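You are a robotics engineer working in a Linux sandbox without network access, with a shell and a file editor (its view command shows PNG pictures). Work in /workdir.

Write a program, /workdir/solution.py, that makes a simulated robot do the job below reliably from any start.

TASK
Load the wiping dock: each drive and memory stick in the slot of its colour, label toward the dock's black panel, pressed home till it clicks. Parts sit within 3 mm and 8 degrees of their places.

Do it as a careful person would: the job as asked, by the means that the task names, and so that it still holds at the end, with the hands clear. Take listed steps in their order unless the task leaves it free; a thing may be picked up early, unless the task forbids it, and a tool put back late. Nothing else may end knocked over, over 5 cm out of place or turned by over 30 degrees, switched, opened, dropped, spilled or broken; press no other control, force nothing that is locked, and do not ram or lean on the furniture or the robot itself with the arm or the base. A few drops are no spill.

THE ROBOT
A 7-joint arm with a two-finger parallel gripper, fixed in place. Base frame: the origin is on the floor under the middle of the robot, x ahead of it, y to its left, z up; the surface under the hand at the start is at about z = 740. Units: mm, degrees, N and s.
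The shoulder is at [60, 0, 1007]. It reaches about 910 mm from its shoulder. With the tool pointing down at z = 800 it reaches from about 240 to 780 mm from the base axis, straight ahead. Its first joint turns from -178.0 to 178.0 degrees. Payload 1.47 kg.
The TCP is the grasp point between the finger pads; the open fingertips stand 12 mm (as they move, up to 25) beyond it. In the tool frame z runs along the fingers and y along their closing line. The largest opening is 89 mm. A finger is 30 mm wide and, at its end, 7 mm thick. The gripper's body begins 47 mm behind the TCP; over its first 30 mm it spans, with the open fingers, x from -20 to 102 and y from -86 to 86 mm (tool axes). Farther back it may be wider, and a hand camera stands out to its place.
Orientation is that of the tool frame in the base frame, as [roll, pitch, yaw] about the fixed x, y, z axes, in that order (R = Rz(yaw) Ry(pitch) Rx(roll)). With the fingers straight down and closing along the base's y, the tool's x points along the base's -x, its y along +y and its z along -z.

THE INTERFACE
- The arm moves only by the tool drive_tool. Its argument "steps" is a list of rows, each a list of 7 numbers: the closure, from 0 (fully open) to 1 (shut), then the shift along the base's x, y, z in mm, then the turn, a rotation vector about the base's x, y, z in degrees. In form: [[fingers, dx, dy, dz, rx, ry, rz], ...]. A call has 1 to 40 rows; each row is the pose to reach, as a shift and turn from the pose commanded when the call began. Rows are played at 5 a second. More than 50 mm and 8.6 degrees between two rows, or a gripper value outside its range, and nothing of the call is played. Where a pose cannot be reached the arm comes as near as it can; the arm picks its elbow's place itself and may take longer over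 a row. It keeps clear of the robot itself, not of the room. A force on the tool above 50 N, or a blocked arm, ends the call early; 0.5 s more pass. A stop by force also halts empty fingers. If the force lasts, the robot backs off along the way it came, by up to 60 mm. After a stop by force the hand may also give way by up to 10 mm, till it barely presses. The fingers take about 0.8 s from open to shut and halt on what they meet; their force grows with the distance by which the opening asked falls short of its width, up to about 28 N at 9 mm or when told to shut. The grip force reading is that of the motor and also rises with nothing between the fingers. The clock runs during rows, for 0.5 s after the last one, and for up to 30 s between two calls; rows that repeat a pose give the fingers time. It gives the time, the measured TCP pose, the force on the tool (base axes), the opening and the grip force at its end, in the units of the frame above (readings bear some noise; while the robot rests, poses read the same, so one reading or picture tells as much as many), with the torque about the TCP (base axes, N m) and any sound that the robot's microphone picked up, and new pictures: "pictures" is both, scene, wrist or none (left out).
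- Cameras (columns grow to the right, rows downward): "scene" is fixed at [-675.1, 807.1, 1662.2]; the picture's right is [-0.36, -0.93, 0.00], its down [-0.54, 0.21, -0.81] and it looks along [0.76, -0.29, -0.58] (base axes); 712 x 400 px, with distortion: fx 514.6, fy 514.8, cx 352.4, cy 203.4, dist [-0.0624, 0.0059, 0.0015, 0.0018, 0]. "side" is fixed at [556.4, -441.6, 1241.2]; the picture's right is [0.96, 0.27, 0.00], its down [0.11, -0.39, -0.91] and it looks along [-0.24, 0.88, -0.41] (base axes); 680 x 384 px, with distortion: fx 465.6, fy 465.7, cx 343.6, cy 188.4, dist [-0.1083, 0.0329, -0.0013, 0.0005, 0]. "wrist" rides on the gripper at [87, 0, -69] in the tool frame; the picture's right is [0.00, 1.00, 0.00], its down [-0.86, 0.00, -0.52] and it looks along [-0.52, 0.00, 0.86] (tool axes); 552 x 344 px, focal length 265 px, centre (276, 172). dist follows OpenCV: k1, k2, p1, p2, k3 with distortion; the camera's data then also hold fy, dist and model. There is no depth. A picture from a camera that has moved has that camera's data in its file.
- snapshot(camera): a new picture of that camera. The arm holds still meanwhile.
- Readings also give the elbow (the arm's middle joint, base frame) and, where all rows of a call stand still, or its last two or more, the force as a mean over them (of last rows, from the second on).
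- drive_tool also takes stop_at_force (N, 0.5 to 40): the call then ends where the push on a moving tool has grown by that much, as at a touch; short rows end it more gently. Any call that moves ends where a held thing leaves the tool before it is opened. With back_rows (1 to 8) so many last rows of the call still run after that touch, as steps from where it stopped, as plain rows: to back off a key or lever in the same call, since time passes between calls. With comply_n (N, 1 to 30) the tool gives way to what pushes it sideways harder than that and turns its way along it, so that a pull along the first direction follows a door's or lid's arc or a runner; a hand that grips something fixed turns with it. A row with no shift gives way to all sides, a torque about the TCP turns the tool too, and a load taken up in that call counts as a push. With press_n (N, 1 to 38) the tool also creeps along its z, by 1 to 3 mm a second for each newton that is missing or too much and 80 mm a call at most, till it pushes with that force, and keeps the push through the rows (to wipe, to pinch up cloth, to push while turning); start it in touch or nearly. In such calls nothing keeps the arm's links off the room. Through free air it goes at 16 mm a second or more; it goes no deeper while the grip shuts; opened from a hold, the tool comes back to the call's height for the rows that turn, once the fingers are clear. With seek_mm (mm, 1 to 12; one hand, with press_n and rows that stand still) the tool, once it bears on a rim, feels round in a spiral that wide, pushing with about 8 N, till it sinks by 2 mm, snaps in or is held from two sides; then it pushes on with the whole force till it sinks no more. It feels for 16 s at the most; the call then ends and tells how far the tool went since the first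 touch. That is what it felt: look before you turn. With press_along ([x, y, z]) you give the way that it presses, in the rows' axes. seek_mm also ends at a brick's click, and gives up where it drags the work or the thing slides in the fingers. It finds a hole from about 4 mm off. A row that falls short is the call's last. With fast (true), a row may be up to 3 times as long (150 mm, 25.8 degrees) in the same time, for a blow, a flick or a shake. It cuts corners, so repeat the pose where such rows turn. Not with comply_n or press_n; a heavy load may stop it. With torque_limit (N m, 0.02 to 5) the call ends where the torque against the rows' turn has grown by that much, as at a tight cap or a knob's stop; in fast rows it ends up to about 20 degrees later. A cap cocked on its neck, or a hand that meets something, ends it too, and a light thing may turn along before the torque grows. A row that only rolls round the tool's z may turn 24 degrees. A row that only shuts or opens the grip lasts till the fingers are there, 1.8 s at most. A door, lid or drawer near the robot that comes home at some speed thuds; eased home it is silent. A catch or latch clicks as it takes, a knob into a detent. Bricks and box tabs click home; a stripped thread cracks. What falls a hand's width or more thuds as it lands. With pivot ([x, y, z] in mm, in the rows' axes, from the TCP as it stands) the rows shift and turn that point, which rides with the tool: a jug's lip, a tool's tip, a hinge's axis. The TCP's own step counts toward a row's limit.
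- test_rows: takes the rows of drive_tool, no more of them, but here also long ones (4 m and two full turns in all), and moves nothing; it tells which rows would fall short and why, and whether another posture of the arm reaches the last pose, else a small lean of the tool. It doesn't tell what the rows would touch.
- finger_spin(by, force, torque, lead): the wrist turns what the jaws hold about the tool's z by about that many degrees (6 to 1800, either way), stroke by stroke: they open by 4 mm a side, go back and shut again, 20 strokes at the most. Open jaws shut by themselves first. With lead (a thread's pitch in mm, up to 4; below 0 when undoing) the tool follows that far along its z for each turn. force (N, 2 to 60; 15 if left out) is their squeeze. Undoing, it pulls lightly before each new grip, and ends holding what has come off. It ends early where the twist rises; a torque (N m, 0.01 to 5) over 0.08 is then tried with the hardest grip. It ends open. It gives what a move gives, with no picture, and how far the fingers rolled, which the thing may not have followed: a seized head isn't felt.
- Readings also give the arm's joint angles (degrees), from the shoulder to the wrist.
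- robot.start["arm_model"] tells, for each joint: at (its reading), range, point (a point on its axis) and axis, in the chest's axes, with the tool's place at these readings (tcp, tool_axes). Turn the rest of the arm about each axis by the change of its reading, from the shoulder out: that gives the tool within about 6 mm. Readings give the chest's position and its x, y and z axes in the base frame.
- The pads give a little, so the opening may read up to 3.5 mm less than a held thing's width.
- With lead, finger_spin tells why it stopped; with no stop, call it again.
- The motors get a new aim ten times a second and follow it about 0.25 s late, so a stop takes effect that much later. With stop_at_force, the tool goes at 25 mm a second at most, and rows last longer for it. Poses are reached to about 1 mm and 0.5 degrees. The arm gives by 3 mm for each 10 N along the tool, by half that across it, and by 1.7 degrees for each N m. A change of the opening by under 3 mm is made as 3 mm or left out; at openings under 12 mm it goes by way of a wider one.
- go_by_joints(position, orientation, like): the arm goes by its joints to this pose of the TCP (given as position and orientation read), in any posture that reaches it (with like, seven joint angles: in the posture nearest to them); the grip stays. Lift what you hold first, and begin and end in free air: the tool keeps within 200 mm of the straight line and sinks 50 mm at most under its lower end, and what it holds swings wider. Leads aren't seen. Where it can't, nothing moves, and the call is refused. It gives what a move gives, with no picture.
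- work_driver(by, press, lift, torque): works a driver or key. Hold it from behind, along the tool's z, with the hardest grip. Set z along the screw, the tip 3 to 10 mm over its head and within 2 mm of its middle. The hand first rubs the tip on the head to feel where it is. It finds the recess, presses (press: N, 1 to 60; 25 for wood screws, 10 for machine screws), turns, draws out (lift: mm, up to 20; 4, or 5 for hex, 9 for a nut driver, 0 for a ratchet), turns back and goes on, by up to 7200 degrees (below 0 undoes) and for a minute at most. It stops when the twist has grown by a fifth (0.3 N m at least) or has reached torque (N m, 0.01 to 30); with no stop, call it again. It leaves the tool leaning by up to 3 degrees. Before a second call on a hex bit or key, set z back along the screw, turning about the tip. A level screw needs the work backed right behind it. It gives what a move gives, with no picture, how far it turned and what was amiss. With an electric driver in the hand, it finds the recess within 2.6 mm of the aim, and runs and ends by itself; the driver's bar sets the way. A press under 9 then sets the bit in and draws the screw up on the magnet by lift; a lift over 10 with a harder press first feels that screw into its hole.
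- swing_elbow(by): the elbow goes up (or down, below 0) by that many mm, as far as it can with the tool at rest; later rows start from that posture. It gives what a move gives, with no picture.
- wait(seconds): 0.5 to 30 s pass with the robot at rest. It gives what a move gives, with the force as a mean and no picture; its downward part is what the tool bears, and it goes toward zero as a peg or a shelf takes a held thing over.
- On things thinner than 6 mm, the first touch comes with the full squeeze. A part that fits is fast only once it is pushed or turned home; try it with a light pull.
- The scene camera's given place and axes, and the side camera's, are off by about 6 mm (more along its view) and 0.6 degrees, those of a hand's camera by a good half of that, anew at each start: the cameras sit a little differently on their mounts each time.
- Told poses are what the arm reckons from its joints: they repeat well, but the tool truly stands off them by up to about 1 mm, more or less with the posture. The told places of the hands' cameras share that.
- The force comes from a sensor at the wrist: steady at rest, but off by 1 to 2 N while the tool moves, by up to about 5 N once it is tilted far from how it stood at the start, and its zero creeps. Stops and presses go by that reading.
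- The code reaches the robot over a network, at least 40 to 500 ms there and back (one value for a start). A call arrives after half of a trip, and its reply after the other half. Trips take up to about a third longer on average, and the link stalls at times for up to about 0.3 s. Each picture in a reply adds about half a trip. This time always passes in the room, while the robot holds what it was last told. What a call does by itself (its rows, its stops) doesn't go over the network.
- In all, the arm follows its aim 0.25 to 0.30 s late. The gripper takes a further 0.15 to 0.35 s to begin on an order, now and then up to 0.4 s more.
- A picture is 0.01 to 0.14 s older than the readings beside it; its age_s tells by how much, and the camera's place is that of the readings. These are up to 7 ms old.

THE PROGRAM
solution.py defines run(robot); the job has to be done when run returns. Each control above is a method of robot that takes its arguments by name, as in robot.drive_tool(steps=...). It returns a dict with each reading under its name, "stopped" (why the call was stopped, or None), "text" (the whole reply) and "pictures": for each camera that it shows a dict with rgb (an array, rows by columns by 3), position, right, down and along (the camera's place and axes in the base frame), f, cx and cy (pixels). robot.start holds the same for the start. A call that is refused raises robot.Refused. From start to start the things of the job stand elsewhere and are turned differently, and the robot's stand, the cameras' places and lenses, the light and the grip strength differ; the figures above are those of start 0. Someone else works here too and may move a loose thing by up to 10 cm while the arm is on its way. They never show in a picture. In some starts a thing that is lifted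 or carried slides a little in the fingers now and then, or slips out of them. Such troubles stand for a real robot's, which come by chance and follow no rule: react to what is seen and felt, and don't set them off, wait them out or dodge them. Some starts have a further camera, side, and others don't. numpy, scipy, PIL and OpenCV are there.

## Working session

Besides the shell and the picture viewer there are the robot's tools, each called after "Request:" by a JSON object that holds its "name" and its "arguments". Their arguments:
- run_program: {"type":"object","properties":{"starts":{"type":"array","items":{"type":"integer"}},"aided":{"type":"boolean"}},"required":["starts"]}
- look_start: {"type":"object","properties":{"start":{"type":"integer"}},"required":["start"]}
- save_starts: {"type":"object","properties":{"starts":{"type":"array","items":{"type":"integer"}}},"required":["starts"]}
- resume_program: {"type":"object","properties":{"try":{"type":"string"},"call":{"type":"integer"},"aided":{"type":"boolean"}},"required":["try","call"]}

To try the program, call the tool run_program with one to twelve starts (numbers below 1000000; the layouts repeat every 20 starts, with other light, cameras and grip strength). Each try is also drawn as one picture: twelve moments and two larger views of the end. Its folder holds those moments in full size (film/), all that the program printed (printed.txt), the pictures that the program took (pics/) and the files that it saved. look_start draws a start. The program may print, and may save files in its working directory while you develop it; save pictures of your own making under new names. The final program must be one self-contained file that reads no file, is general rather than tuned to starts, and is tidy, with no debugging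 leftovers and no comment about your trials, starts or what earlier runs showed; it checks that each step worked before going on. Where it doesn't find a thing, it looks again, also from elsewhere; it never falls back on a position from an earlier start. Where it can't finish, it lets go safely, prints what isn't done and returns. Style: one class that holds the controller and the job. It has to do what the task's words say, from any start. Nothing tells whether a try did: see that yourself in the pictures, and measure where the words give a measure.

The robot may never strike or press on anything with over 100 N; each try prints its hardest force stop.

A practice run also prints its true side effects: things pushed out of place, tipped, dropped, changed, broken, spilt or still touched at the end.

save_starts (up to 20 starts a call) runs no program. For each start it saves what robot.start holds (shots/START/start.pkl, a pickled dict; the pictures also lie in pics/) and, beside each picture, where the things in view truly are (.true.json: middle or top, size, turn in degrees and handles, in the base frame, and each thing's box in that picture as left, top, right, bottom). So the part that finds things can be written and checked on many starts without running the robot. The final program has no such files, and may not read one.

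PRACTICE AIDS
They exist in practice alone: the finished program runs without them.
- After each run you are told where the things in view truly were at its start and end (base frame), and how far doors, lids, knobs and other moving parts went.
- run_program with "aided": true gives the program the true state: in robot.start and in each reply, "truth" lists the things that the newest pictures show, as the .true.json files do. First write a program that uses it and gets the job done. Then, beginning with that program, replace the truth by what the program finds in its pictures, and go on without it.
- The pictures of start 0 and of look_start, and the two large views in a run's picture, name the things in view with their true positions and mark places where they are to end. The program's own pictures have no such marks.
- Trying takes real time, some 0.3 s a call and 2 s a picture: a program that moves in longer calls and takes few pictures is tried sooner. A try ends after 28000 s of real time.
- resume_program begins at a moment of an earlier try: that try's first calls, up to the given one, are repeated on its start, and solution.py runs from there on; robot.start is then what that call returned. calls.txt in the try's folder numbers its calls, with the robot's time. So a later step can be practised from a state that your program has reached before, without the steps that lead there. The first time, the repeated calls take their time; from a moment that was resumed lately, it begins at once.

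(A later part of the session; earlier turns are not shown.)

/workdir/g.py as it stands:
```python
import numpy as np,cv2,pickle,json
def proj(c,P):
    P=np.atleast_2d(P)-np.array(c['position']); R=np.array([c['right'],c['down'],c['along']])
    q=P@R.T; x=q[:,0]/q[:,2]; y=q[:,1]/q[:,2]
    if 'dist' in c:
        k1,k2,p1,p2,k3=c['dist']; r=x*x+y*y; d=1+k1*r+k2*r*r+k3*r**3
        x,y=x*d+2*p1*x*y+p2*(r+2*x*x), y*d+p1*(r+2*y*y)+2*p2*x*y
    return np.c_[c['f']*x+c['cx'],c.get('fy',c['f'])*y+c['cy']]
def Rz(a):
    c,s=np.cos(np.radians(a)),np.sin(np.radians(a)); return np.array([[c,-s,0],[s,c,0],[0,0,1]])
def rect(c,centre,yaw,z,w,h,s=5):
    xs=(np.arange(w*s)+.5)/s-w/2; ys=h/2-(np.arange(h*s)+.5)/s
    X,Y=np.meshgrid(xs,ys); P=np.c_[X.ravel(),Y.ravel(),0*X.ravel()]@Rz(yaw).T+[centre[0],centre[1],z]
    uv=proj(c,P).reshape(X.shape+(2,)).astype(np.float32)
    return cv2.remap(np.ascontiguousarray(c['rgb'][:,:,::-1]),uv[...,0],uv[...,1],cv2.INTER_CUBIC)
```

View /workdir/pics/a.png

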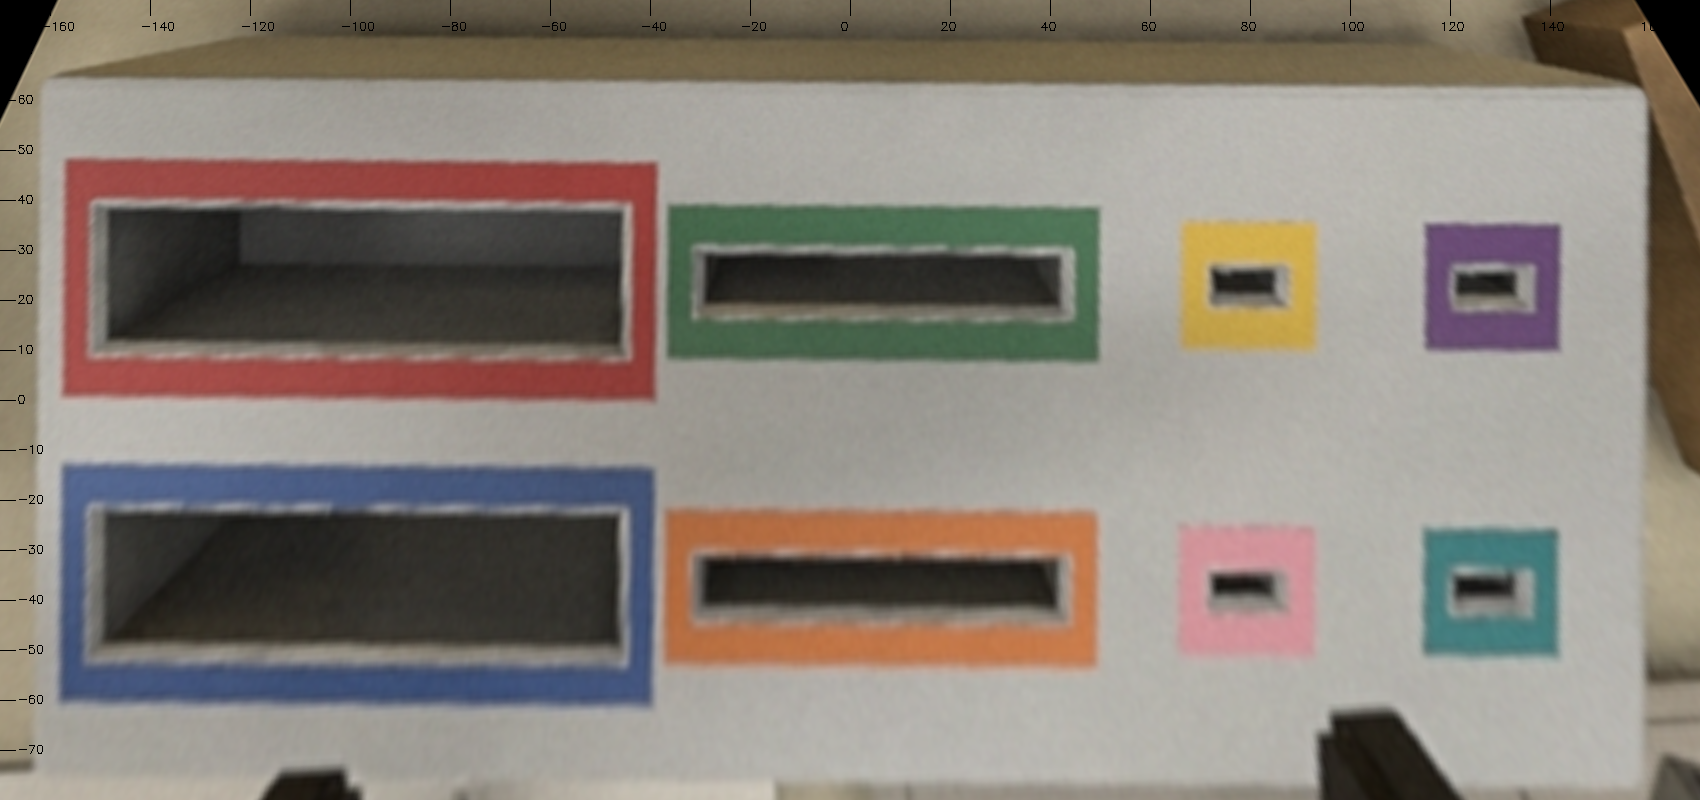

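View /workdir/pics/b.png

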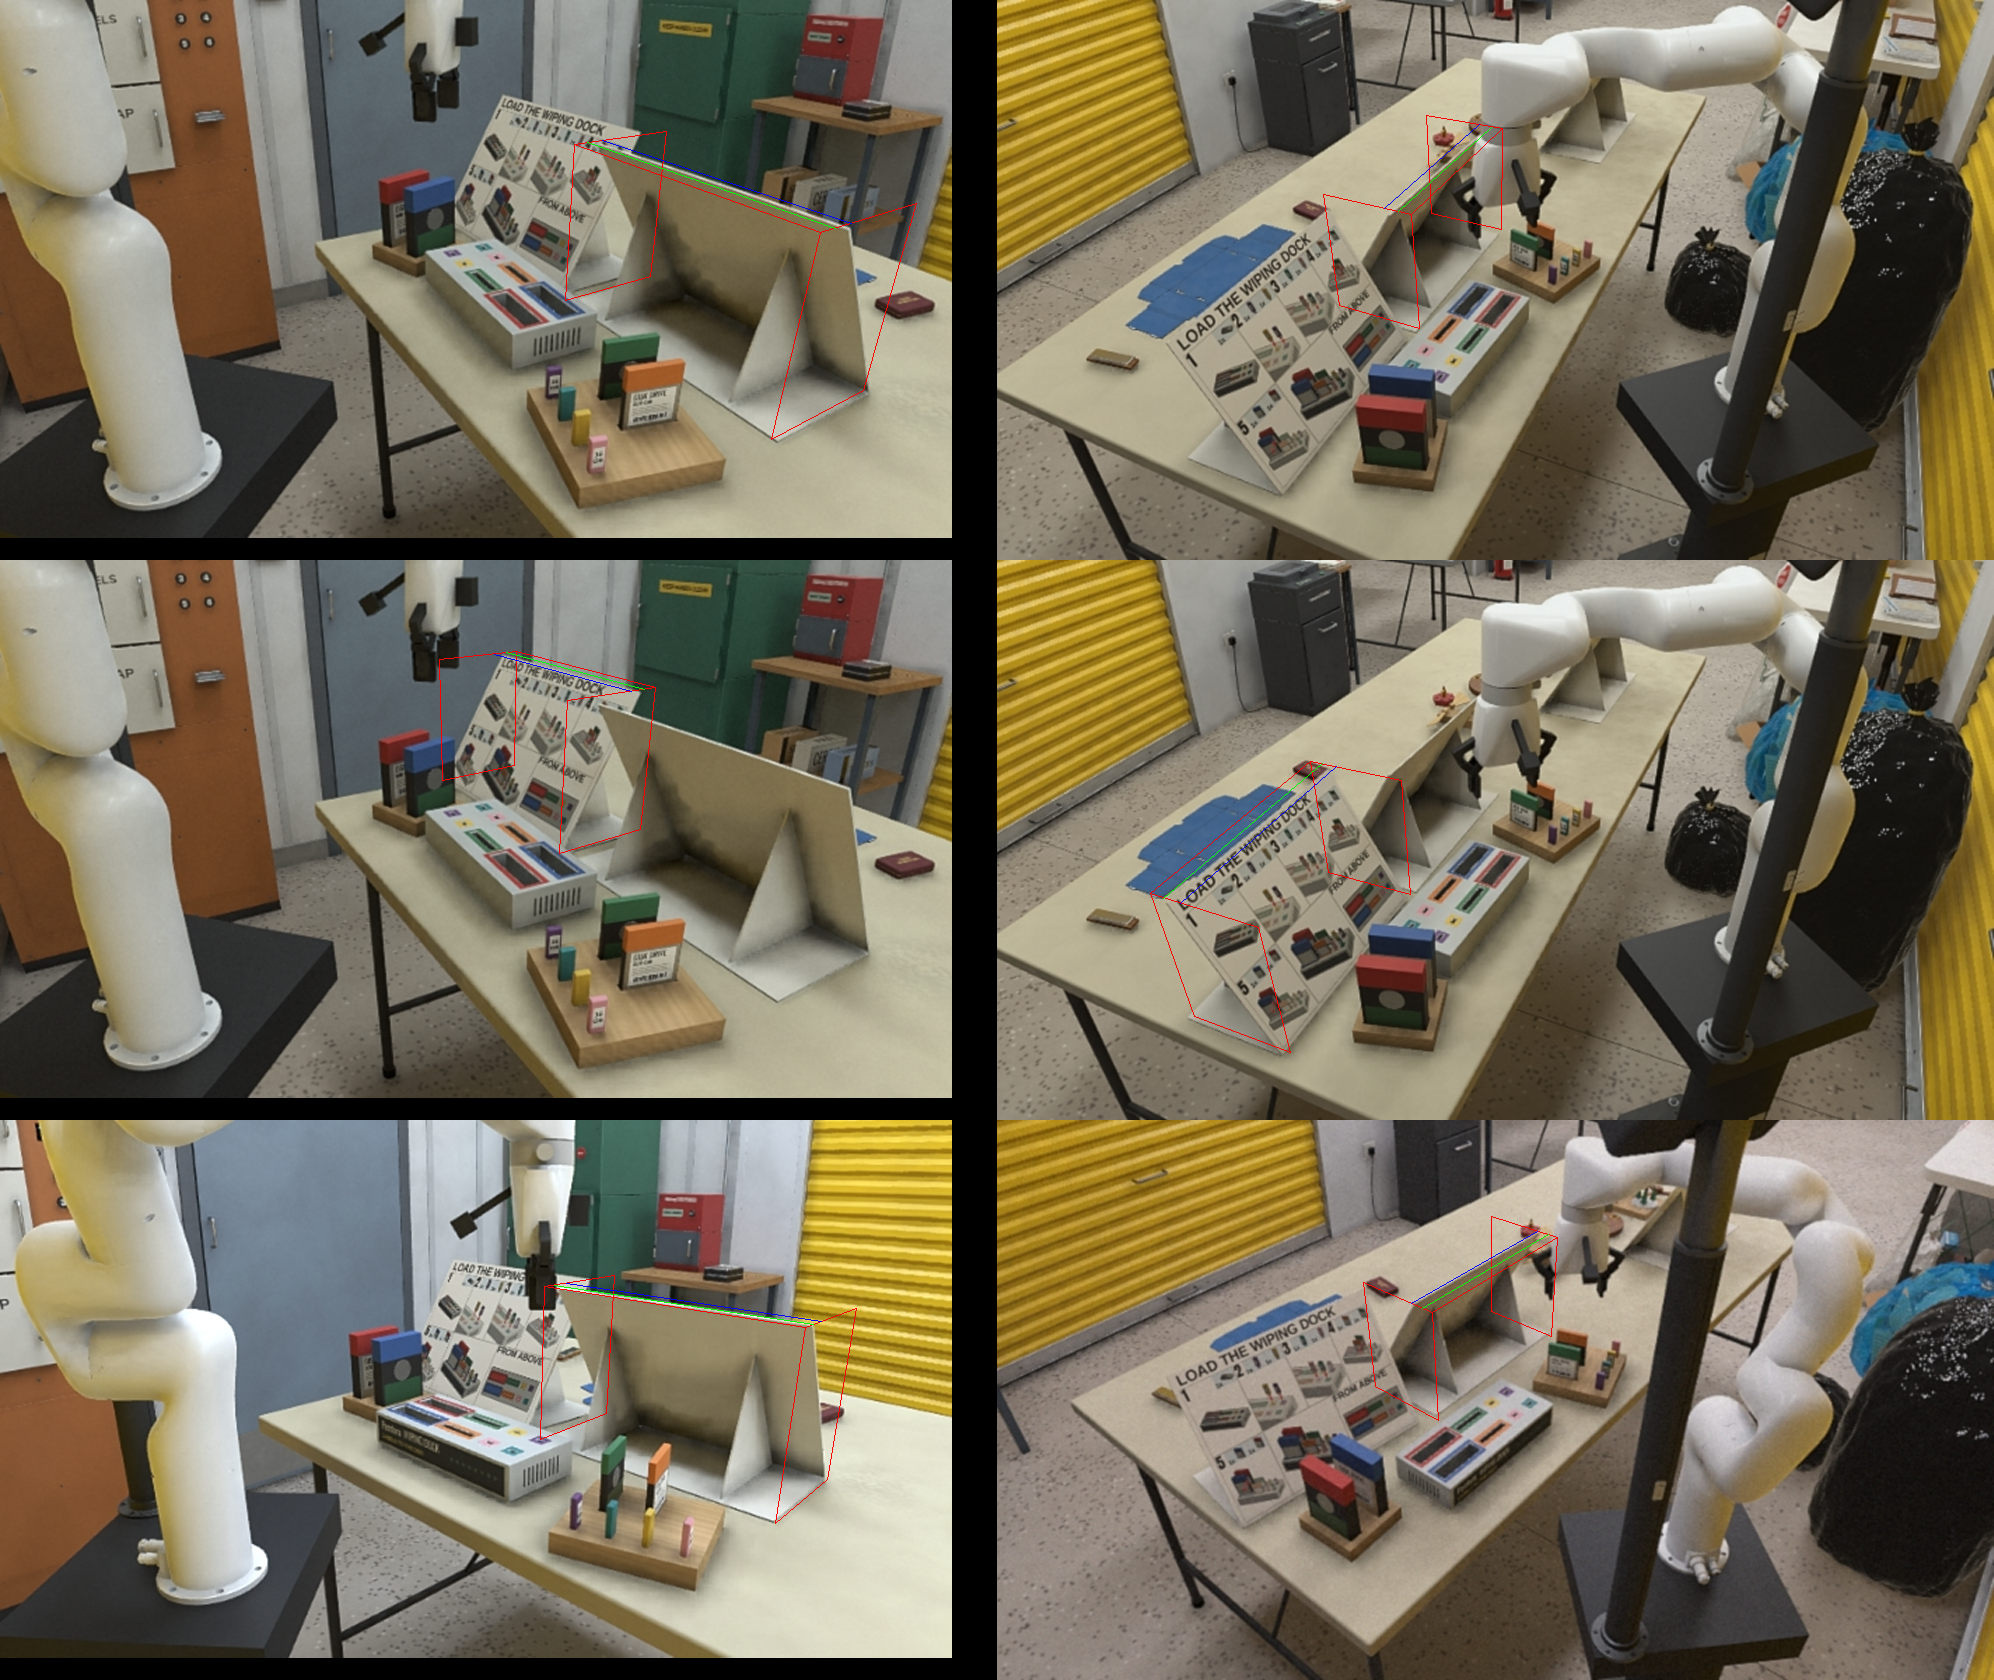

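```bash
cd /workdir; cat > reach.py <<'E'
from g import *
from scipy.spatial.transform import Rotation as Rot
def tool(h,t):
    c,s=np.cos(np.radians(h)),np.sin(np.radians(h))
    return np.array([[c,s,0],[s,-c,0],[0,0,-1]]).T@Rot.from_euler('y',t,degrees=True).as_matrix()
def ext(p,R):
    d=np.array(p)-247*R[:,2]-[60,0,1007]; dz=d@R[:,2]; dp=np.linalg.norm(d-dz*R[:,2])
    return np.hypot(dz,dp-76)
def truth(i):
    seen={}
    for c in ['scene','side','wrist']:
        for t in json.load(open(f'shots/{i}/pics/000_{c}.true.json'))['things']:
            seen[(t['name'],tuple(t['centre']))]=t
    return list(seen.values())
if __name__=='__main__':
  print(tool(0,20))
  for i in range(20):
    T=truth(i); out=[]
    for t in T:
        z={'desktop drive':1010,'laptop drive':970,'memory stick':940}.get(t['name'])
        if not z: continue
        x,y,_=t['centre']; az=np.degrees(np.arctan2(y,x-60)); h=t['yaw']
        if np.cos(np.radians(h-az))<0: h+=180
        need=[tl for tl in range(0,60,5) if ext((x,y,z),tool(h,tl))<635]
        out.append(f"{t['name'][0]}{np.hypot(x-60,y):.0f}/{(h-az+180)%360-180:.0f}/{need[0] if need else None}")
    d=T[0]
    for (sx,sy,z) in [(-98,30,1050),(-98,-30,1050),(7,30,980),(7,-30,980),(129,30,930),(129,-30,930)]:
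        p=Rz(d['yaw'])@[sx,sy,0]+[d['centre'][0],d['centre'][1],z]
        out.append('%.0f'%max(ext(p,tool(d['yaw']+k,25 if sx<100 else 0)) for k in (0,180)))
    print(i,*out)
E
python3 reach.py
```

```text
[[ 0.93969262  0.          0.34202014]
 [ 0.         -1.          0.        ]
 [ 0.34202014  0.         -0.93969262]]
0 d661/-25/5 d635/-19/0 l547/2/0 l552/8/0 m466/11/0 m456/0/0 m477/17/0 m459/6/0 519 568 529 577 521 571
1 d722/-37/20 d682/-32/10 l521/33/0 l556/38/0 m499/45/0 m439/37/0 m532/49/0 m468/42/0 676 636 591 545 500 445
2 d722/-41/20 d679/-36/5 l601/24/0 l628/29/0 m560/35/0 m513/27/0 m586/39/0 m535/31/0 709 678 608 572 461 413
3 d802/-22/35 d777/-17/30 l627/1/0 l631/6/0 m544/9/0 m536/-0/0 m553/14/0 m539/4/0 638 586 611 557 605 550
4 d612/-44/0 d567/-38/0 l570/37/0 l608/41/0 m555/48/0 m490/41/0 m590/51/0 m522/45/0 481 529 460 510 451 503
5 d508/-20/0 d488/-12/0 l456/26/0 l486/33/0 m424/41/0 m370/31/0 m454/45/0 m395/36/0 529 490 448 401 400 347
6 d627/-56/0 d570/-53/0 l525/4/0 l532/10/0 m448/14/0 m435/3/0 m461/20/0 m439/8/0 590 550 508 461 439 384
7 d630/-30/0 d597/-25/0 l583/26/0 l612/31/0 m546/38/0 m496/29/0 m575/41/0 m520/34/0 538 489 540 491 533 482
8 d656/-14/0 d642/-7/0 l618/-10/0 l610/-4/0 m519/-3/0 m532/-13/0 m518/2/0 m524/-8/0 676 629 609 557 563 506
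9 d549/-59/0 d490/-55/0 l440/37/0 l478/43/0 m427/52/0 m360/44/0 m463/56/0 m393/48/0 528 486 453 404 421 368
10 d724/-14/15 d712/-8/15 l635/17/0 l654/22/0 m578/26/0 m543/18/0 m600/30/0 m560/22/0 683 637 614 562 562 505
11 d753/-34/25 d716/-30/15 l587/5/0 l596/10/0 m511/14/0 m496/4/0 m523/18/0 m501/9/0 661 612 599 546 569 512
12 d628/-60/0 d568/-56/0 l498/18/0 l521/25/0 m447/31/0 m408/20/0 m472/36/0 m425/26/0 453 501 452 501 442 492
13 d739/-12/20 d728/-6/15 l567/-1/0 l568/5/0 m481/7/0 m477/-3/0 m489/13/0 m477/2/0 654 619 557 517 435 384
14 d625/-34/0 d588/-29/0 l506/46/0 l550/50/0 m510/59/0 m436/53/0 m549/61/0 m471/56/0 544 500 472 422 444 390
15 d624/-41/0 d580/-36/0 l543/10/0 l557/16/0 m476/21/0 m452/10/0 m494/26/0 m463/16/0 570 529 489 441 431 377
16 d741/-57/35 d684/-54/10 l543/2/0 l549/8/0 m463/12/0 m453/1/0 m475/17/0 m456/6/0 506 550 528 571 519 564
17 d631/-24/0 d605/-18/0 l643/32/0 l676/36/5 m617/42/0 m560/36/0 m648/45/0 m588/39/0 635 588 573 519 544 488
18 d729/-55/30 d672/-52/5 l563/23/0 l589/29/0 m521/35/0 m475/26/0 m548/39/0 m496/31/0 649 606 571 523 503 447
19 d740/-31/20 d706/-26/15 l655/1/0 l658/6/0 m571/9/0 m564/-0/0 m579/13/0 m566/4/0 572 624 558 611 551 606
```

```bash
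cd /workdir; cat > reach2.py <<'E'
from reach import *
for i in range(20):
    T=truth(i); d=T[0]; out=[]
    for t,(sx,sy) in zip(T[1:5],[(-98,30),(-98,-30),(7,30),(7,-30)]):
        desk=t['name'][0]=='d'
        x,y,_=t['centre']; az=np.degrees(np.arctan2(y,x-60)); h=t['yaw']; flip=0
        if np.cos(np.radians(h-az))<0: flip=180
        best=[]
        for off in (0,):
          for tl in range(-30,50,5):
            R=tool(h+flip,tl); R2=tool(d['yaw']+flip,tl)
            p=Rz(d['yaw'])@[sx,sy,0]+[d['centre'][0],d['centre'][1],965 if desk else 920]
            e1=ext(np.array([x,y,935 if desk else 900])+Rz(h+flip)@[off,0,0],R); e2=ext(p+Rz(d['yaw']+flip)@[off,0,0],R2)
            best.append((max(e1,e2,615)+abs(tl)*.1,tl,off,e1,e2))
        b=min(best); out.append('%s t%3d o%d %.0f %.0f |'%(t['name'][0],*b[1:]))
    print('%2d'%i,*out)
E
python3 reach2.py
```

```text
 0 d t  0 o0 611 464 | d t  0 o0 586 518 | l t  0 o0 491 469 | l t  0 o0 496 523 |
 1 d t 15 o0 617 623 | d t  5 o0 612 528 | l t  0 o0 467 529 | l t  0 o0 500 477 |
 2 d t 10 o0 636 633 | d t  5 o0 609 546 | l t  0 o0 543 520 | l t  0 o0 569 477 |
 3 d t 35 o0 614 611 | d t 30 o0 603 531 | l t  0 o0 569 582 | l t  0 o0 573 525 |
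 4 d t  0 o0 564 430 | d t  0 o0 521 483 | l t  0 o0 514 415 | l t  0 o0 550 470 |
 5 d t  0 o0 466 447 | d t  0 o0 447 399 | l t  0 o0 405 400 | l t  0 o0 433 347 |
 6 d t  0 o0 578 505 | d t  0 o0 524 457 | l t  0 o0 470 453 | l t  0 o0 477 400 |
 7 d t  0 o0 581 497 | d t  0 o0 549 443 | l t  0 o0 526 492 | l t  0 o0 554 438 |
 8 d t  0 o0 606 609 | d t  0 o0 592 556 | l t  0 o0 560 569 | l t  0 o0 552 513 |
 9 d t  0 o0 504 453 | d t  0 o0 449 404 | l t  0 o0 390 414 | l t  0 o0 425 360 |
10 d t 10 o0 628 629 | d t 10 o0 615 544 | l t  0 o0 576 571 | l t  0 o0 595 515 |
11 d t 20 o0 627 624 | d t 15 o0 606 527 | l t  0 o0 530 567 | l t  0 o0 538 510 |
12 d t  0 o0 579 406 | d t  0 o0 522 459 | l t  0 o0 445 398 | l t  0 o0 466 452 |
13 d t 20 o0 601 608 | d t 15 o0 610 464 | l t  0 o0 510 479 | l t  0 o0 512 431 |
14 d t  0 o0 576 473 | d t  0 o0 541 422 | l t  0 o0 452 436 | l t  0 o0 494 381 |
15 d t  0 o0 575 487 | d t  0 o0 533 439 | l t  0 o0 488 439 | l t  0 o0 501 385 |
16 d t 35 o0 611 391 | d t 10 o0 606 495 | l t  0 o0 488 451 | l t  0 o0 493 501 |
17 d t  0 o0 582 573 | d t  0 o0 557 520 | l t  0 o0 584 540 | l t  5 o0 599 486 |
18 d t 25 o0 615 617 | d t  5 o0 608 509 | l t  0 o0 507 519 | l t  0 o0 532 465 |
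19 d t 20 o0 612 536 | d t 10 o0 614 585 | l t  0 o0 596 520 | l t  0 o0 599 577 |
```

```bash
cd /workdir; cat > solution.py <<'E'
import numpy as np, pickle
from scipy.spatial.transform import Rotation as Rot
SH=np.array([60.,0,1007])
def tool(h,t):
    c,s=np.cos(np.radians(h)),np.sin(np.radians(h))
    return np.array([[c,s,0],[s,-c,0],[0,0,-1]]).T@Rot.from_euler('y',t,degrees=True).as_matrix()
def az(p): return np.degrees(np.arctan2(p[1],p[0]-60))
def wrap(a): return (a+180)%360-180
def ext(p,R):
    d=np.array(p)-247*R[:,2]-SH; dz=d@R[:,2]; dp=np.linalg.norm(d-dz*R[:,2])
    return np.hypot(dz,dp-76)
def dirv(a): return np.array([np.cos(np.radians(a)),np.sin(np.radians(a)),0])
class J:
    def __init__(s,r):
        s.r=r; s.last=r.start; s.p=np.array(r.start['position']); s.g=0; s.n=0; s.t=0
        h=r.start['orientation'][2]; q=az(s.p)-r.start['joint angles'][6]
        s.h=q+wrap(h-q); s.out=[]
    def move(s,p,h=None,t=None,tag=None,**kw):
        p=np.array(p,float); h=s.h if h is None else az(p)+wrap(h-az(p)); t=s.t if t is None else t
        while ext(p,tool(h,t))>635: p-=2*dirv(az(p))
        n=int(max(1,np.ceil(np.linalg.norm(p-s.p)/40),np.ceil(np.hypot(h-s.h,t-s.t)/8)))
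        R0=tool(s.h,s.t)
        rows=[[s.g,*((p-s.p)*k/n),*Rot.from_matrix(tool(s.h+(h-s.h)*k/n,s.t+(t-s.t)*k/n)@R0.T).as_rotvec(degrees=True)] for k in range(1,n+1)]
        rows+= [rows[-1]]*2
        if tag: kw['pictures']='wrist'
        o=s.r.drive_tool(steps=rows,**kw); s.last=o; s.p=p; s.h=h; s.t=t
        print(tag,p.round(1),round(h),t,'|',o['t'],(np.array(o['position'])-p).round(1),o['joint angles'],o['stopped'])
        if tag: o['tag']=tag; s.out.append(o)
        return o
    def cam(s,c,h,t,tag):
        return s.move(np.array(c)-tool(h,t)@[87,0,-69],h,t,tag)
def run(robot):
    j=J(robot); T={}
    def note(o):
        for t in o['truth']: T[(t['name'],tuple(t['centre']))]=t
    note(robot.start)
    j.move([*j.p[:2],1130])
    j.move(j.p,az(j.p)+40,15)
    o=robot.swing_elbow(by=200); print(o['joint angles'],o['position'])
    for a in (10,50,90):
        note(j.cam(SH+560*dirv(a)+[0,0,230],a,31,'survey'))
    dock=[t for t in T.values() if t['name']=='wiping dock'][0]
    c=np.array([*dock['centre'][:2],0]); a=az(c)
    for q in (120,60,0,-60,-120):
        j.move(c+[0,0,1000]-30*dirv(a),a+q,0,'calib')
    j.move(j.p+[0,0,60],a,0)
    for nm,z in (('desktop drive',1130),('laptop drive',1060)):
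        P=[t for t in T.values() if t['name']==nm or (nm[0]=='l' and t['name']=='memory stick')]
        c=np.mean([t['centre'] for t in P],axis=0); c[2]=0; h=P[0]['yaw']; h=h if abs(wrap(h-az(c)))<90 else h+180
        j.move([*j.p[:2],1080])
        for sd in (-1,1):
            j.cam(c+sd*110*dirv(h+90)+[0,0,z]-30*dirv(h),h,30,'side '+nm)
        t=P[0]; j.move([*t['centre'][:2],t['foot_top_z'][1]+60],h,25 if nm[0]=='d' else 15,'hover '+nm)
        j.move(j.p+[0,0,80])
    t=P[-1]; j.move([*t['centre'][:2],900],h,0,'hover stick')
    j.move([*t['centre'][:2],860],h,0,'hover stick')
    pickle.dump((list(T.values()),j.out),open('tour.pkl','wb'))
E
```

```text
(no output)
```

Request:
{"name": "run_program", "arguments": {"starts": [0,1,2,3,4,5,9,13,16,17], "aided": true}}

```text
start 0: the program ran to its end; ended at 58 s after 24 calls; force stops 0; side effects: none; picture: runs/004_start0/film.png
truly, at the start (base frame, mm): wiping dock middle [336.0, 468.0, 771.0], turned 132.0 degrees; desktop drive middle [99.0, 660.0, 823.0], turned 62.0 degrees; desktop drive middle [161.0, 627.0, 823.0], turned -118.0 degrees; laptop drive middle [546.0, 250.0, 800.0], turned -151.0 degrees; laptop drive middle [575.0, 198.0, 800.0], turned 29.0 degrees; memory stick middle [504.0, 141.0, 786.0], turned -151.0 degrees; memory stick middle [460.0, 219.0, 786.0], turned 29.0 degrees; memory stick middle [526.0, 101.0, 786.0], turned 29.0 degrees; memory stick middle [482.0, 180.0, 786.0], turned -151.0 degrees; drive holder middle [130.0, 643.0, 755.0], turned -28.0 degrees; dock leaflet middle [332.0, 768.0, 873.0], turned -43.0 degrees
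truly, at the end (base frame, mm): wiping dock middle [336.0, 468.0, 771.0], turned 132.0 degrees; desktop drive middle [99.0, 660.0, 823.0], turned 62.0 degrees; desktop drive middle [161.0, 627.0, 823.0], turned -118.0 degrees; laptop drive middle [546.0, 250.0, 800.0], turned -151.0 degrees; laptop drive middle [575.0, 198.0, 800.0], turned 29.0 degrees; memory stick middle [504.0, 141.0, 786.0], turned -151.0 degrees; memory stick middle [460.0, 219.0, 786.0], turned 29.0 degrees; memory stick middle [526.0, 101.0, 786.0], turned 29.0 degrees; memory stick middle [482.0, 180.0, 786.0], turned -151.0 degrees; stick holder middle [544.0, 192.0, 755.0], turned -61.0 degrees; mailer leaflet middle [650.0, 452.0, 873.0], turned 135.0 degrees
 1.5, 92.2, 0.1, 89.6, -114.4] None
None [ 250.7  421.1 1130. ] 106 15 | 4.5 [-0.4 -0.3  0.4] [57.9, -11.6, 2.3, 106.0, 11.5, 75.1, -47.5] None
[57.9, -11.6, 2.3, 106.0, 11.5, 75.1, -47.5] [250.3, 420.9, 1130.3]
survey [ 573.    90.5 1133. ] 10 31 | 9.1 [ 0.4 -0.8 -0.4] [23.4, -14.8, -11.9, 117.0, -5.0, 46.5, 3.4] None
survey [ 394.9  399.1 1133. ] 50 31 | 12.1 [-0.4  0.4  0.3] [44.0, -14.5, 5.4, 116.8, 2.2, 46.7, -1.4] None
survey [  60.  521. 1133.] 90 31 | 15.0 [-0.1  0.1  0.3] [62.2, -15.9, 24.4, 116.6, 10.5, 47.3, -7.5] None
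calib [ 320.8  442.2 1000. ] 179 0 | 18.6 [0.  0.3 0.4] [54.5, 7.1, 5.2, 102.9, -0.4, 69.8, -119.5] None
calib [ 320.8  442.2 1000. ] 119 0 | 21.3 [0.1 0.3 0.5] [56.1, 7.1, 3.6, 102.9, -0.5, 69.8, -59.6] None
calib [ 320.8  442.2 1000. ] 59 0 | 24.0 [-0.7  0.2 -0.4] [57.8, 7.2, 1.9, 102.9, -0.4, 69.8, 0.3] None
calib [ 320.8  442.2 1000. ] -1 0 | 26.8 [ 0.2 -0.3  0.3] [59.4, 7.3, 0.1, 102.6, -0.2, 70.2, 60.2] None
calib [ 320.8  442.2 1000. ] -61 0 | 29.5 [-0.3 -0.4  0.3] [61.2, 7.3, -1.8, 102.6, 0.3, 70.3, 119.8] None
None [ 320.8  442.2 1060. ] 59 0 | 33.7 [ 0.4  0.2 -0.3] [53.8, 6.8, 6.2, 93.6, -0.9, 79.6, 0.7] None
None [ 320.8  442.2 1080. ] 59 0 | 34.9 [0.4 0.3 0.1] [53.7, 7.1, 6.4, 89.9, -0.9, 83.0, 0.7] None
side desktop drive [ 193.9  529.3 1026.7] 62 30 | 37.0 [0.2 0.1 0.5] [60.1, -5.9, 17.2, 124.5, -11.4, 32.6, 23.9] None
side desktop drive [-4.0000e-01  6.3260e+02  1.0267e+03] 62 30 | 39.3 [0.1 0.2 0.5] [79.8, 15.3, 23.3, 97.9, -33.4, 48.5, 57.3] None
hover desktop drive [ 99. 660. 957.] 62 25 | 41.3 [ 0.7  0.1 -0.1] [71.4, 24.2, 21.0, 96.1, -29.9, 41.8, 46.1] None
None [  99.  660. 1037.] 62 25 | 42.8 [ 0.2 -0.1 -0.2] [70.7, 20.9, 23.2, 87.9, -25.3, 52.5, 40.9] None
None [  99.  660. 1080.] 62 25 | 44.3 [-0.2  0.3  0.4] [71.2, 20.7, 23.9, 81.4, -24.0, 59.1, 38.8] None
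side laptop drive [506.9  50.9 956.7] 29 30 | 49.2 [ 0.6 -0.2  0.1] [44.9, -24.1, -42.4, 148.3, -6.8, 22.9, -22.2] None
side laptop drive [400.2 243.4 956.7] 29 30 | 51.5 [-0.2  0.3 -0.1] [40.1, -26.3, -4.5, 155.7, -15.0, 21.3, 19.1] None
hover laptop drive [546. 250. 910.] 29 15 | 53.5 [0.3 0.5 0.1] [42.1, 9.1, -15.4, 121.0, 4.9, 35.2, -5.5] None
None [546. 250. 990.] 29 15 | 55.0 [-0.5 -0.2  0. ] [41.9, 3.3, -15.2, 114.1, 1.9, 47.7, -3.3] None
hover stick [482. 180. 900.] 29 0 | 56.9 [-0.3 -0.3  0. ] [39.2, 2.5, -16.2, 125.7, 0.7, 51.8, -6.6] None
hover stick [482. 180. 860.] 29 0 | 58.2 [ 0.2 -0.4  0. ] [38.7, 6.6, -15.8, 128.3, 2.2, 45.3, -7.8] None

start 1: the program ran to its end; ended at 69 s after 24 calls; force stops 0; side effects: none; picture: runs/004_start1/film.png
truly, at the start (base frame, mm): wiping dock middle [286.0, 507.0, 771.0], turned -48.0 degrees; desktop drive middle [14.0, 721.0, 823.0], turned 57.0 degrees; desktop drive middle [73.0, 682.0, 823.0], turned -123.0 degrees; laptop drive middle [490.0, 295.0, 800.0], turned -113.0 degrees; laptop drive middle [545.0, 271.0, 800.0], turned 67.0 degrees; memory stick middle [524.0, 183.0, 786.0], turned -113.0 degrees; memory stick middle [441.0, 218.0, 786.0], turned 67.0 degrees; memory stick middle [566.0, 165.0, 786.0], turned 67.0 degrees; memory stick middle [483.0, 200.0, 786.0], turned -113.0 degrees; stick holder middle [524.0, 248.0, 755.0], turned -23.0 degrees
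truly, at the end (base frame, mm): wiping dock middle [286.0, 507.0, 771.0], turned -48.0 degrees; desktop drive middle [14.0, 721.0, 823.0], turned 57.0 degrees; desktop drive middle [73.0, 682.0, 823.0], turned -123.0 degrees; laptop drive middle [490.0, 295.0, 800.0], turned -113.0 degrees; laptop drive middle [545.0, 271.0, 800.0], turned 67.0 degrees; memory stick middle [524.0, 183.0, 786.0], turned -113.0 degrees; memory stick middle [441.0, 218.0, 786.0], turned 67.0 degrees; memory stick middle [566.0, 165.0, 786.0], turned 67.0 degrees; memory stick middle [483.0, 200.0, 786.0], turned -113.0 degrees; stick holder middle [524.0, 248.0, 755.0], turned -23.0 degrees; mailer leaflet middle [615.0, 487.0, 873.0], turned 135.0 degrees
11.1, -0.2, 89.9, -112.6] None
None [ 201.   334.4 1130. ] 107 15 | 5.1 [ 0.2 -0.3 -0.4] [53.8, -30.4, 4.5, 121.7, 13.7, 79.0, -50.5] None
[53.8, -30.4, 4.5, 121.6, 13.7, 79.1, -50.6] [201.3, 334.2, 1129.7]
survey [ 573.    90.5 1133. ] 10 31 | 10.3 [ 0.4 -0.7 -0. ] [16.7, -14.5, -6.2, 116.9, -2.0, 46.6, 1.3] None
survey [ 394.9  399.1 1133. ] 50 31 | 13.7 [-0.6  0.7 -0. ] [35.6, -14.9, 12.9, 116.9, 5.2, 46.7, -3.6] None
survey [  60.  521. 1133.] 90 31 | 17.1 [-0.2  0.  -0.1] [57.1, -16.7, 28.8, 116.7, 12.7, 47.4, -8.9] None
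calib [ 273.8  479.6 1000. ] 186 0 | 21.2 [-0.3 -0.1 -0.4] [52.5, 9.8, 14.7, 99.9, -2.7, 70.7, -118.0] None
calib [ 273.8  479.6 1000. ] 126 0 | 24.3 [-0.1 -0.3 -0.5] [55.2, 9.8, 11.7, 99.8, -2.1, 70.8, -58.6] None
calib [ 273.8  479.6 1000. ] 66 0 | 27.4 [-0.1 -0.4 -0.7] [57.9, 9.7, 8.7, 99.8, -1.4, 70.7, 1.0] None
calib [ 273.8  479.6 1000. ] 6 0 | 30.6 [-0.5 -0.4 -0.1] [60.6, 9.4, 5.8, 100.1, -0.7, 70.5, 60.5] None
calib [ 273.8  479.6 1000. ] -54 0 | 33.8 [-0.5 -0.1 -0.3] [68.4, 9.5, -2.7, 99.8, 0.8, 70.7, 119.4] None
None [ 273.8  479.6 1060. ] 66 0 | 38.4 [-0.1 -0.7 -0.6] [59.3, 9.0, 7.3, 90.9, -1.1, 80.0, 0.9] None
None [ 273.8  479.6 1080. ] 66 0 | 39.9 [ 0.  -0.5  0.1] [59.3, 9.4, 7.5, 87.1, -1.2, 83.5, 1.0] None
side desktop drive [  97.2  582.2 1026.7] 57 30 | 42.5 [-0.3 -0.2 -0.3] [72.0, 3.6, 19.2, 112.5, -26.7, 41.7, 50.7] None
side desktop drive [ -87.3  702.  1026.7] 57 30 | 45.2 [-1.  -0.1 -0.2] [97.5, 36.8, 17.7, 65.1, -38.2, 64.9, 65.6] None
hover desktop drive [ 14. 721. 957.] 57 25 | 47.5 [-0.5 -0.6 -0.6] [86.0, 39.4, 18.0, 71.3, -33.8, 55.5, 57.1] None
None [  14.  721. 1037.] 57 25 | 49.5 [-0.3 -0.1  0. ] [87.5, 38.7, 19.0, 59.5, -31.2, 67.1, 51.9] None
None [  14.  721. 1080.] 57 25 | 51.3 [-0.2 -0.3  0.1] [89.6, 41.1, 18.8, 48.4, -30.6, 75.0, 48.8] None
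side laptop drive [581.7 113.8 956.7] 67 30 | 57.1 [-0.2  0.5 -0. ] [53.5, 7.4, -51.6, 118.6, 43.3, 51.4, -90.6] None
side laptop drive [379.2 199.8 956.7] 67 30 | 59.9 [-0.7 -0.3 -0.2] [48.1, -35.5, -23.9, 157.8, 10.5, 32.8, -49.4] None
hover laptop drive [490. 295. 910.] 67 15 | 62.3 [-0.3  0.2 -0.6] [56.0, 6.5, -24.5, 123.6, 18.1, 39.5, -48.1] None
None [490. 295. 990.] 67 15 | 64.3 [-0.7 -0.4  0.2] [55.5, 0.2, -24.3, 116.7, 11.5, 51.3, -42.1] None
hover stick [483. 200. 900.] 67 0 | 66.5 [-0.8 -0.6 -0.4] [51.2, 4.6, -26.4, 123.7, 2.8, 52.3, -44.0] None
hover stick [483. 200. 860.] 67 0 | 68.2 [ 0.  -0.6 -0.3] [50.4, 8.7, -25.5, 126.3, 5.0, 46.0, -45.5] None

start 2: the program ran to its end; ended at 65 s after 24 calls; force stops 0; side effects: none; picture: runs/004_start2/film.png
truly, at the start (base frame, mm): wiping dock middle [348.0, 471.0, 771.0], turned -72.0 degrees; desktop drive middle [137.0, 718.0, 823.0], turned 43.0 degrees; desktop drive middle [185.0, 667.0, 823.0], turned -137.0 degrees; laptop drive middle [570.0, 318.0, 800.0], turned -124.0 degrees; laptop drive middle [620.0, 284.0, 800.0], turned 56.0 degrees; memory stick middle [582.0, 202.0, 786.0], turned -124.0 degrees; memory stick middle [507.0, 252.0, 786.0], turned 56.0 degrees; memory stick middle [619.0, 176.0, 786.0], turned 56.0 degrees; memory stick middle [544.0, 227.0, 786.0], turned -124.0 degrees; drive holder middle [161.0, 693.0, 755.0], turned -47.0 degrees; dock leaflet middle [375.0, 800.0, 873.0], turned -45.0 degrees
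truly, at the end (base frame, mm): wiping dock middle [348.0, 471.0, 771.0], turned -72.0 degrees; desktop drive middle [137.0, 718.0, 823.0], turned 43.0 degrees; desktop drive middle [185.0, 667.0, 823.0], turned -137.0 degrees; laptop drive middle [570.0, 318.0, 800.0], turned -124.0 degrees; laptop drive middle [620.0, 284.0, 800.0], turned 56.0 degrees; memory stick middle [582.0, 202.0, 786.0], turned -124.0 degrees; memory stick middle [507.0, 252.0, 786.0], turned 56.0 degrees; memory stick middle [619.0, 176.0, 786.0], turned 56.0 degrees; memory stick middle [544.0, 227.0, 786.0], turned -124.0 degrees; stick holder middle [595.0, 265.0, 755.0], turned -34.0 degrees; mailer leaflet middle [685.0, 487.0, 873.0], turned 135.0 degrees
91.7, -105.7] None
None [ 199.6  490.  1130. ] 114 15 | 4.9 [ 0.2 -0.1  0.4] [69.3, -2.3, 0.0, 96.3, 11.0, 75.5, -46.6] None
[69.4, -2.3, 0.0, 96.3, 11.0, 75.5, -46.6] [199.8, 490.0, 1130.4]
survey [ 573.    90.5 1133. ] 10 31 | 10.2 [-0.  -0.6  0.2] [32.1, -15.4, -19.6, 116.8, -7.9, 47.1, 5.4] None
survey [ 394.9  399.1 1133. ] 50 31 | 13.4 [-0.6 -0.4  0.3] [51.9, -14.7, -1.7, 117.3, -0.7, 46.2, 0.6] None
survey [  60.  521. 1133.] 90 31 | 16.7 [-0.   0.3  0.4] [71.4, -15.3, 16.5, 117.2, 6.7, 46.3, -4.5] None
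calib [ 332.3  445.4 1000. ] 179 0 | 20.5 [-0.1  0.1  0. ] [61.5, 9.1, -3.2, 100.4, 0.4, 70.6, -120.1] None
calib [ 332.3  445.4 1000. ] 119 0 | 23.5 [-0.5  0.1  0.2] [69.0, 9.2, -11.4, 100.4, 2.0, 70.8, -61.4] None
calib [ 332.3  445.4 1000. ] 59 0 | 26.5 [-0.1  0.6  0.1] [70.9, 9.3, -13.3, 100.4, 2.1, 70.7, -1.6] None
calib [ 332.3  445.4 1000. ] -1 0 | 29.6 [-0.2  0.5  0.1] [72.7, 9.4, -15.4, 100.3, 2.8, 70.8, 58.1] None
calib [ 332.3  445.4 1000. ] -61 0 | 32.6 [-0.3  0.1  0.5] [80.0, 9.6, -23.3, 100.6, 4.3, 70.6, 117.0] None
None [ 332.3  445.4 1060. ] 59 0 | 37.2 [-0.  -0.4 -0.1] [69.2, 8.4, -11.9, 91.7, 1.9, 79.9, -1.2] None
None [ 332.3  445.4 1080. ] 59 0 | 38.7 [-0.1  0.3  0.1] [69.0, 8.9, -11.6, 87.8, 2.0, 83.3, -1.1] None
side desktop drive [ 184.2  563.7 1026.7] 43 30 | 41.0 [-0.6 -0.6 -0. ] [82.0, 2.9, 0.9, 112.7, -27.6, 43.7, 56.6] None
side desktop drive [  34.2  724.6 1026.7] 43 30 | 43.6 [-0.5  0.4  0.4] [98.5, 39.8, 0.9, 58.7, -27.6, 66.2, 64.1] None
hover desktop drive [137. 718. 957.] 43 25 | 45.8 [-0.3 -0.5  0.1] [87.1, 39.2, 2.2, 69.8, -23.3, 55.4, 56.5] None
None [ 137.  718. 1037.] 43 25 | 47.7 [-0.3  0.   0.2] [87.4, 39.2, 3.1, 56.9, -21.5, 67.6, 52.1] None
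None [ 136.8  716.  1080. ] 43 25 | 49.4 [-0.4 -0.4  0.4] [88.0, 41.5, 3.2, 46.2, -20.8, 75.7, 49.4] None
side laptop drive [625.2 122.9 956.7] 56 30 | 54.6 [-0.6 -0.   0.6] [49.9, 14.0, -47.4, 113.0, 47.8, 47.6, -81.1] None
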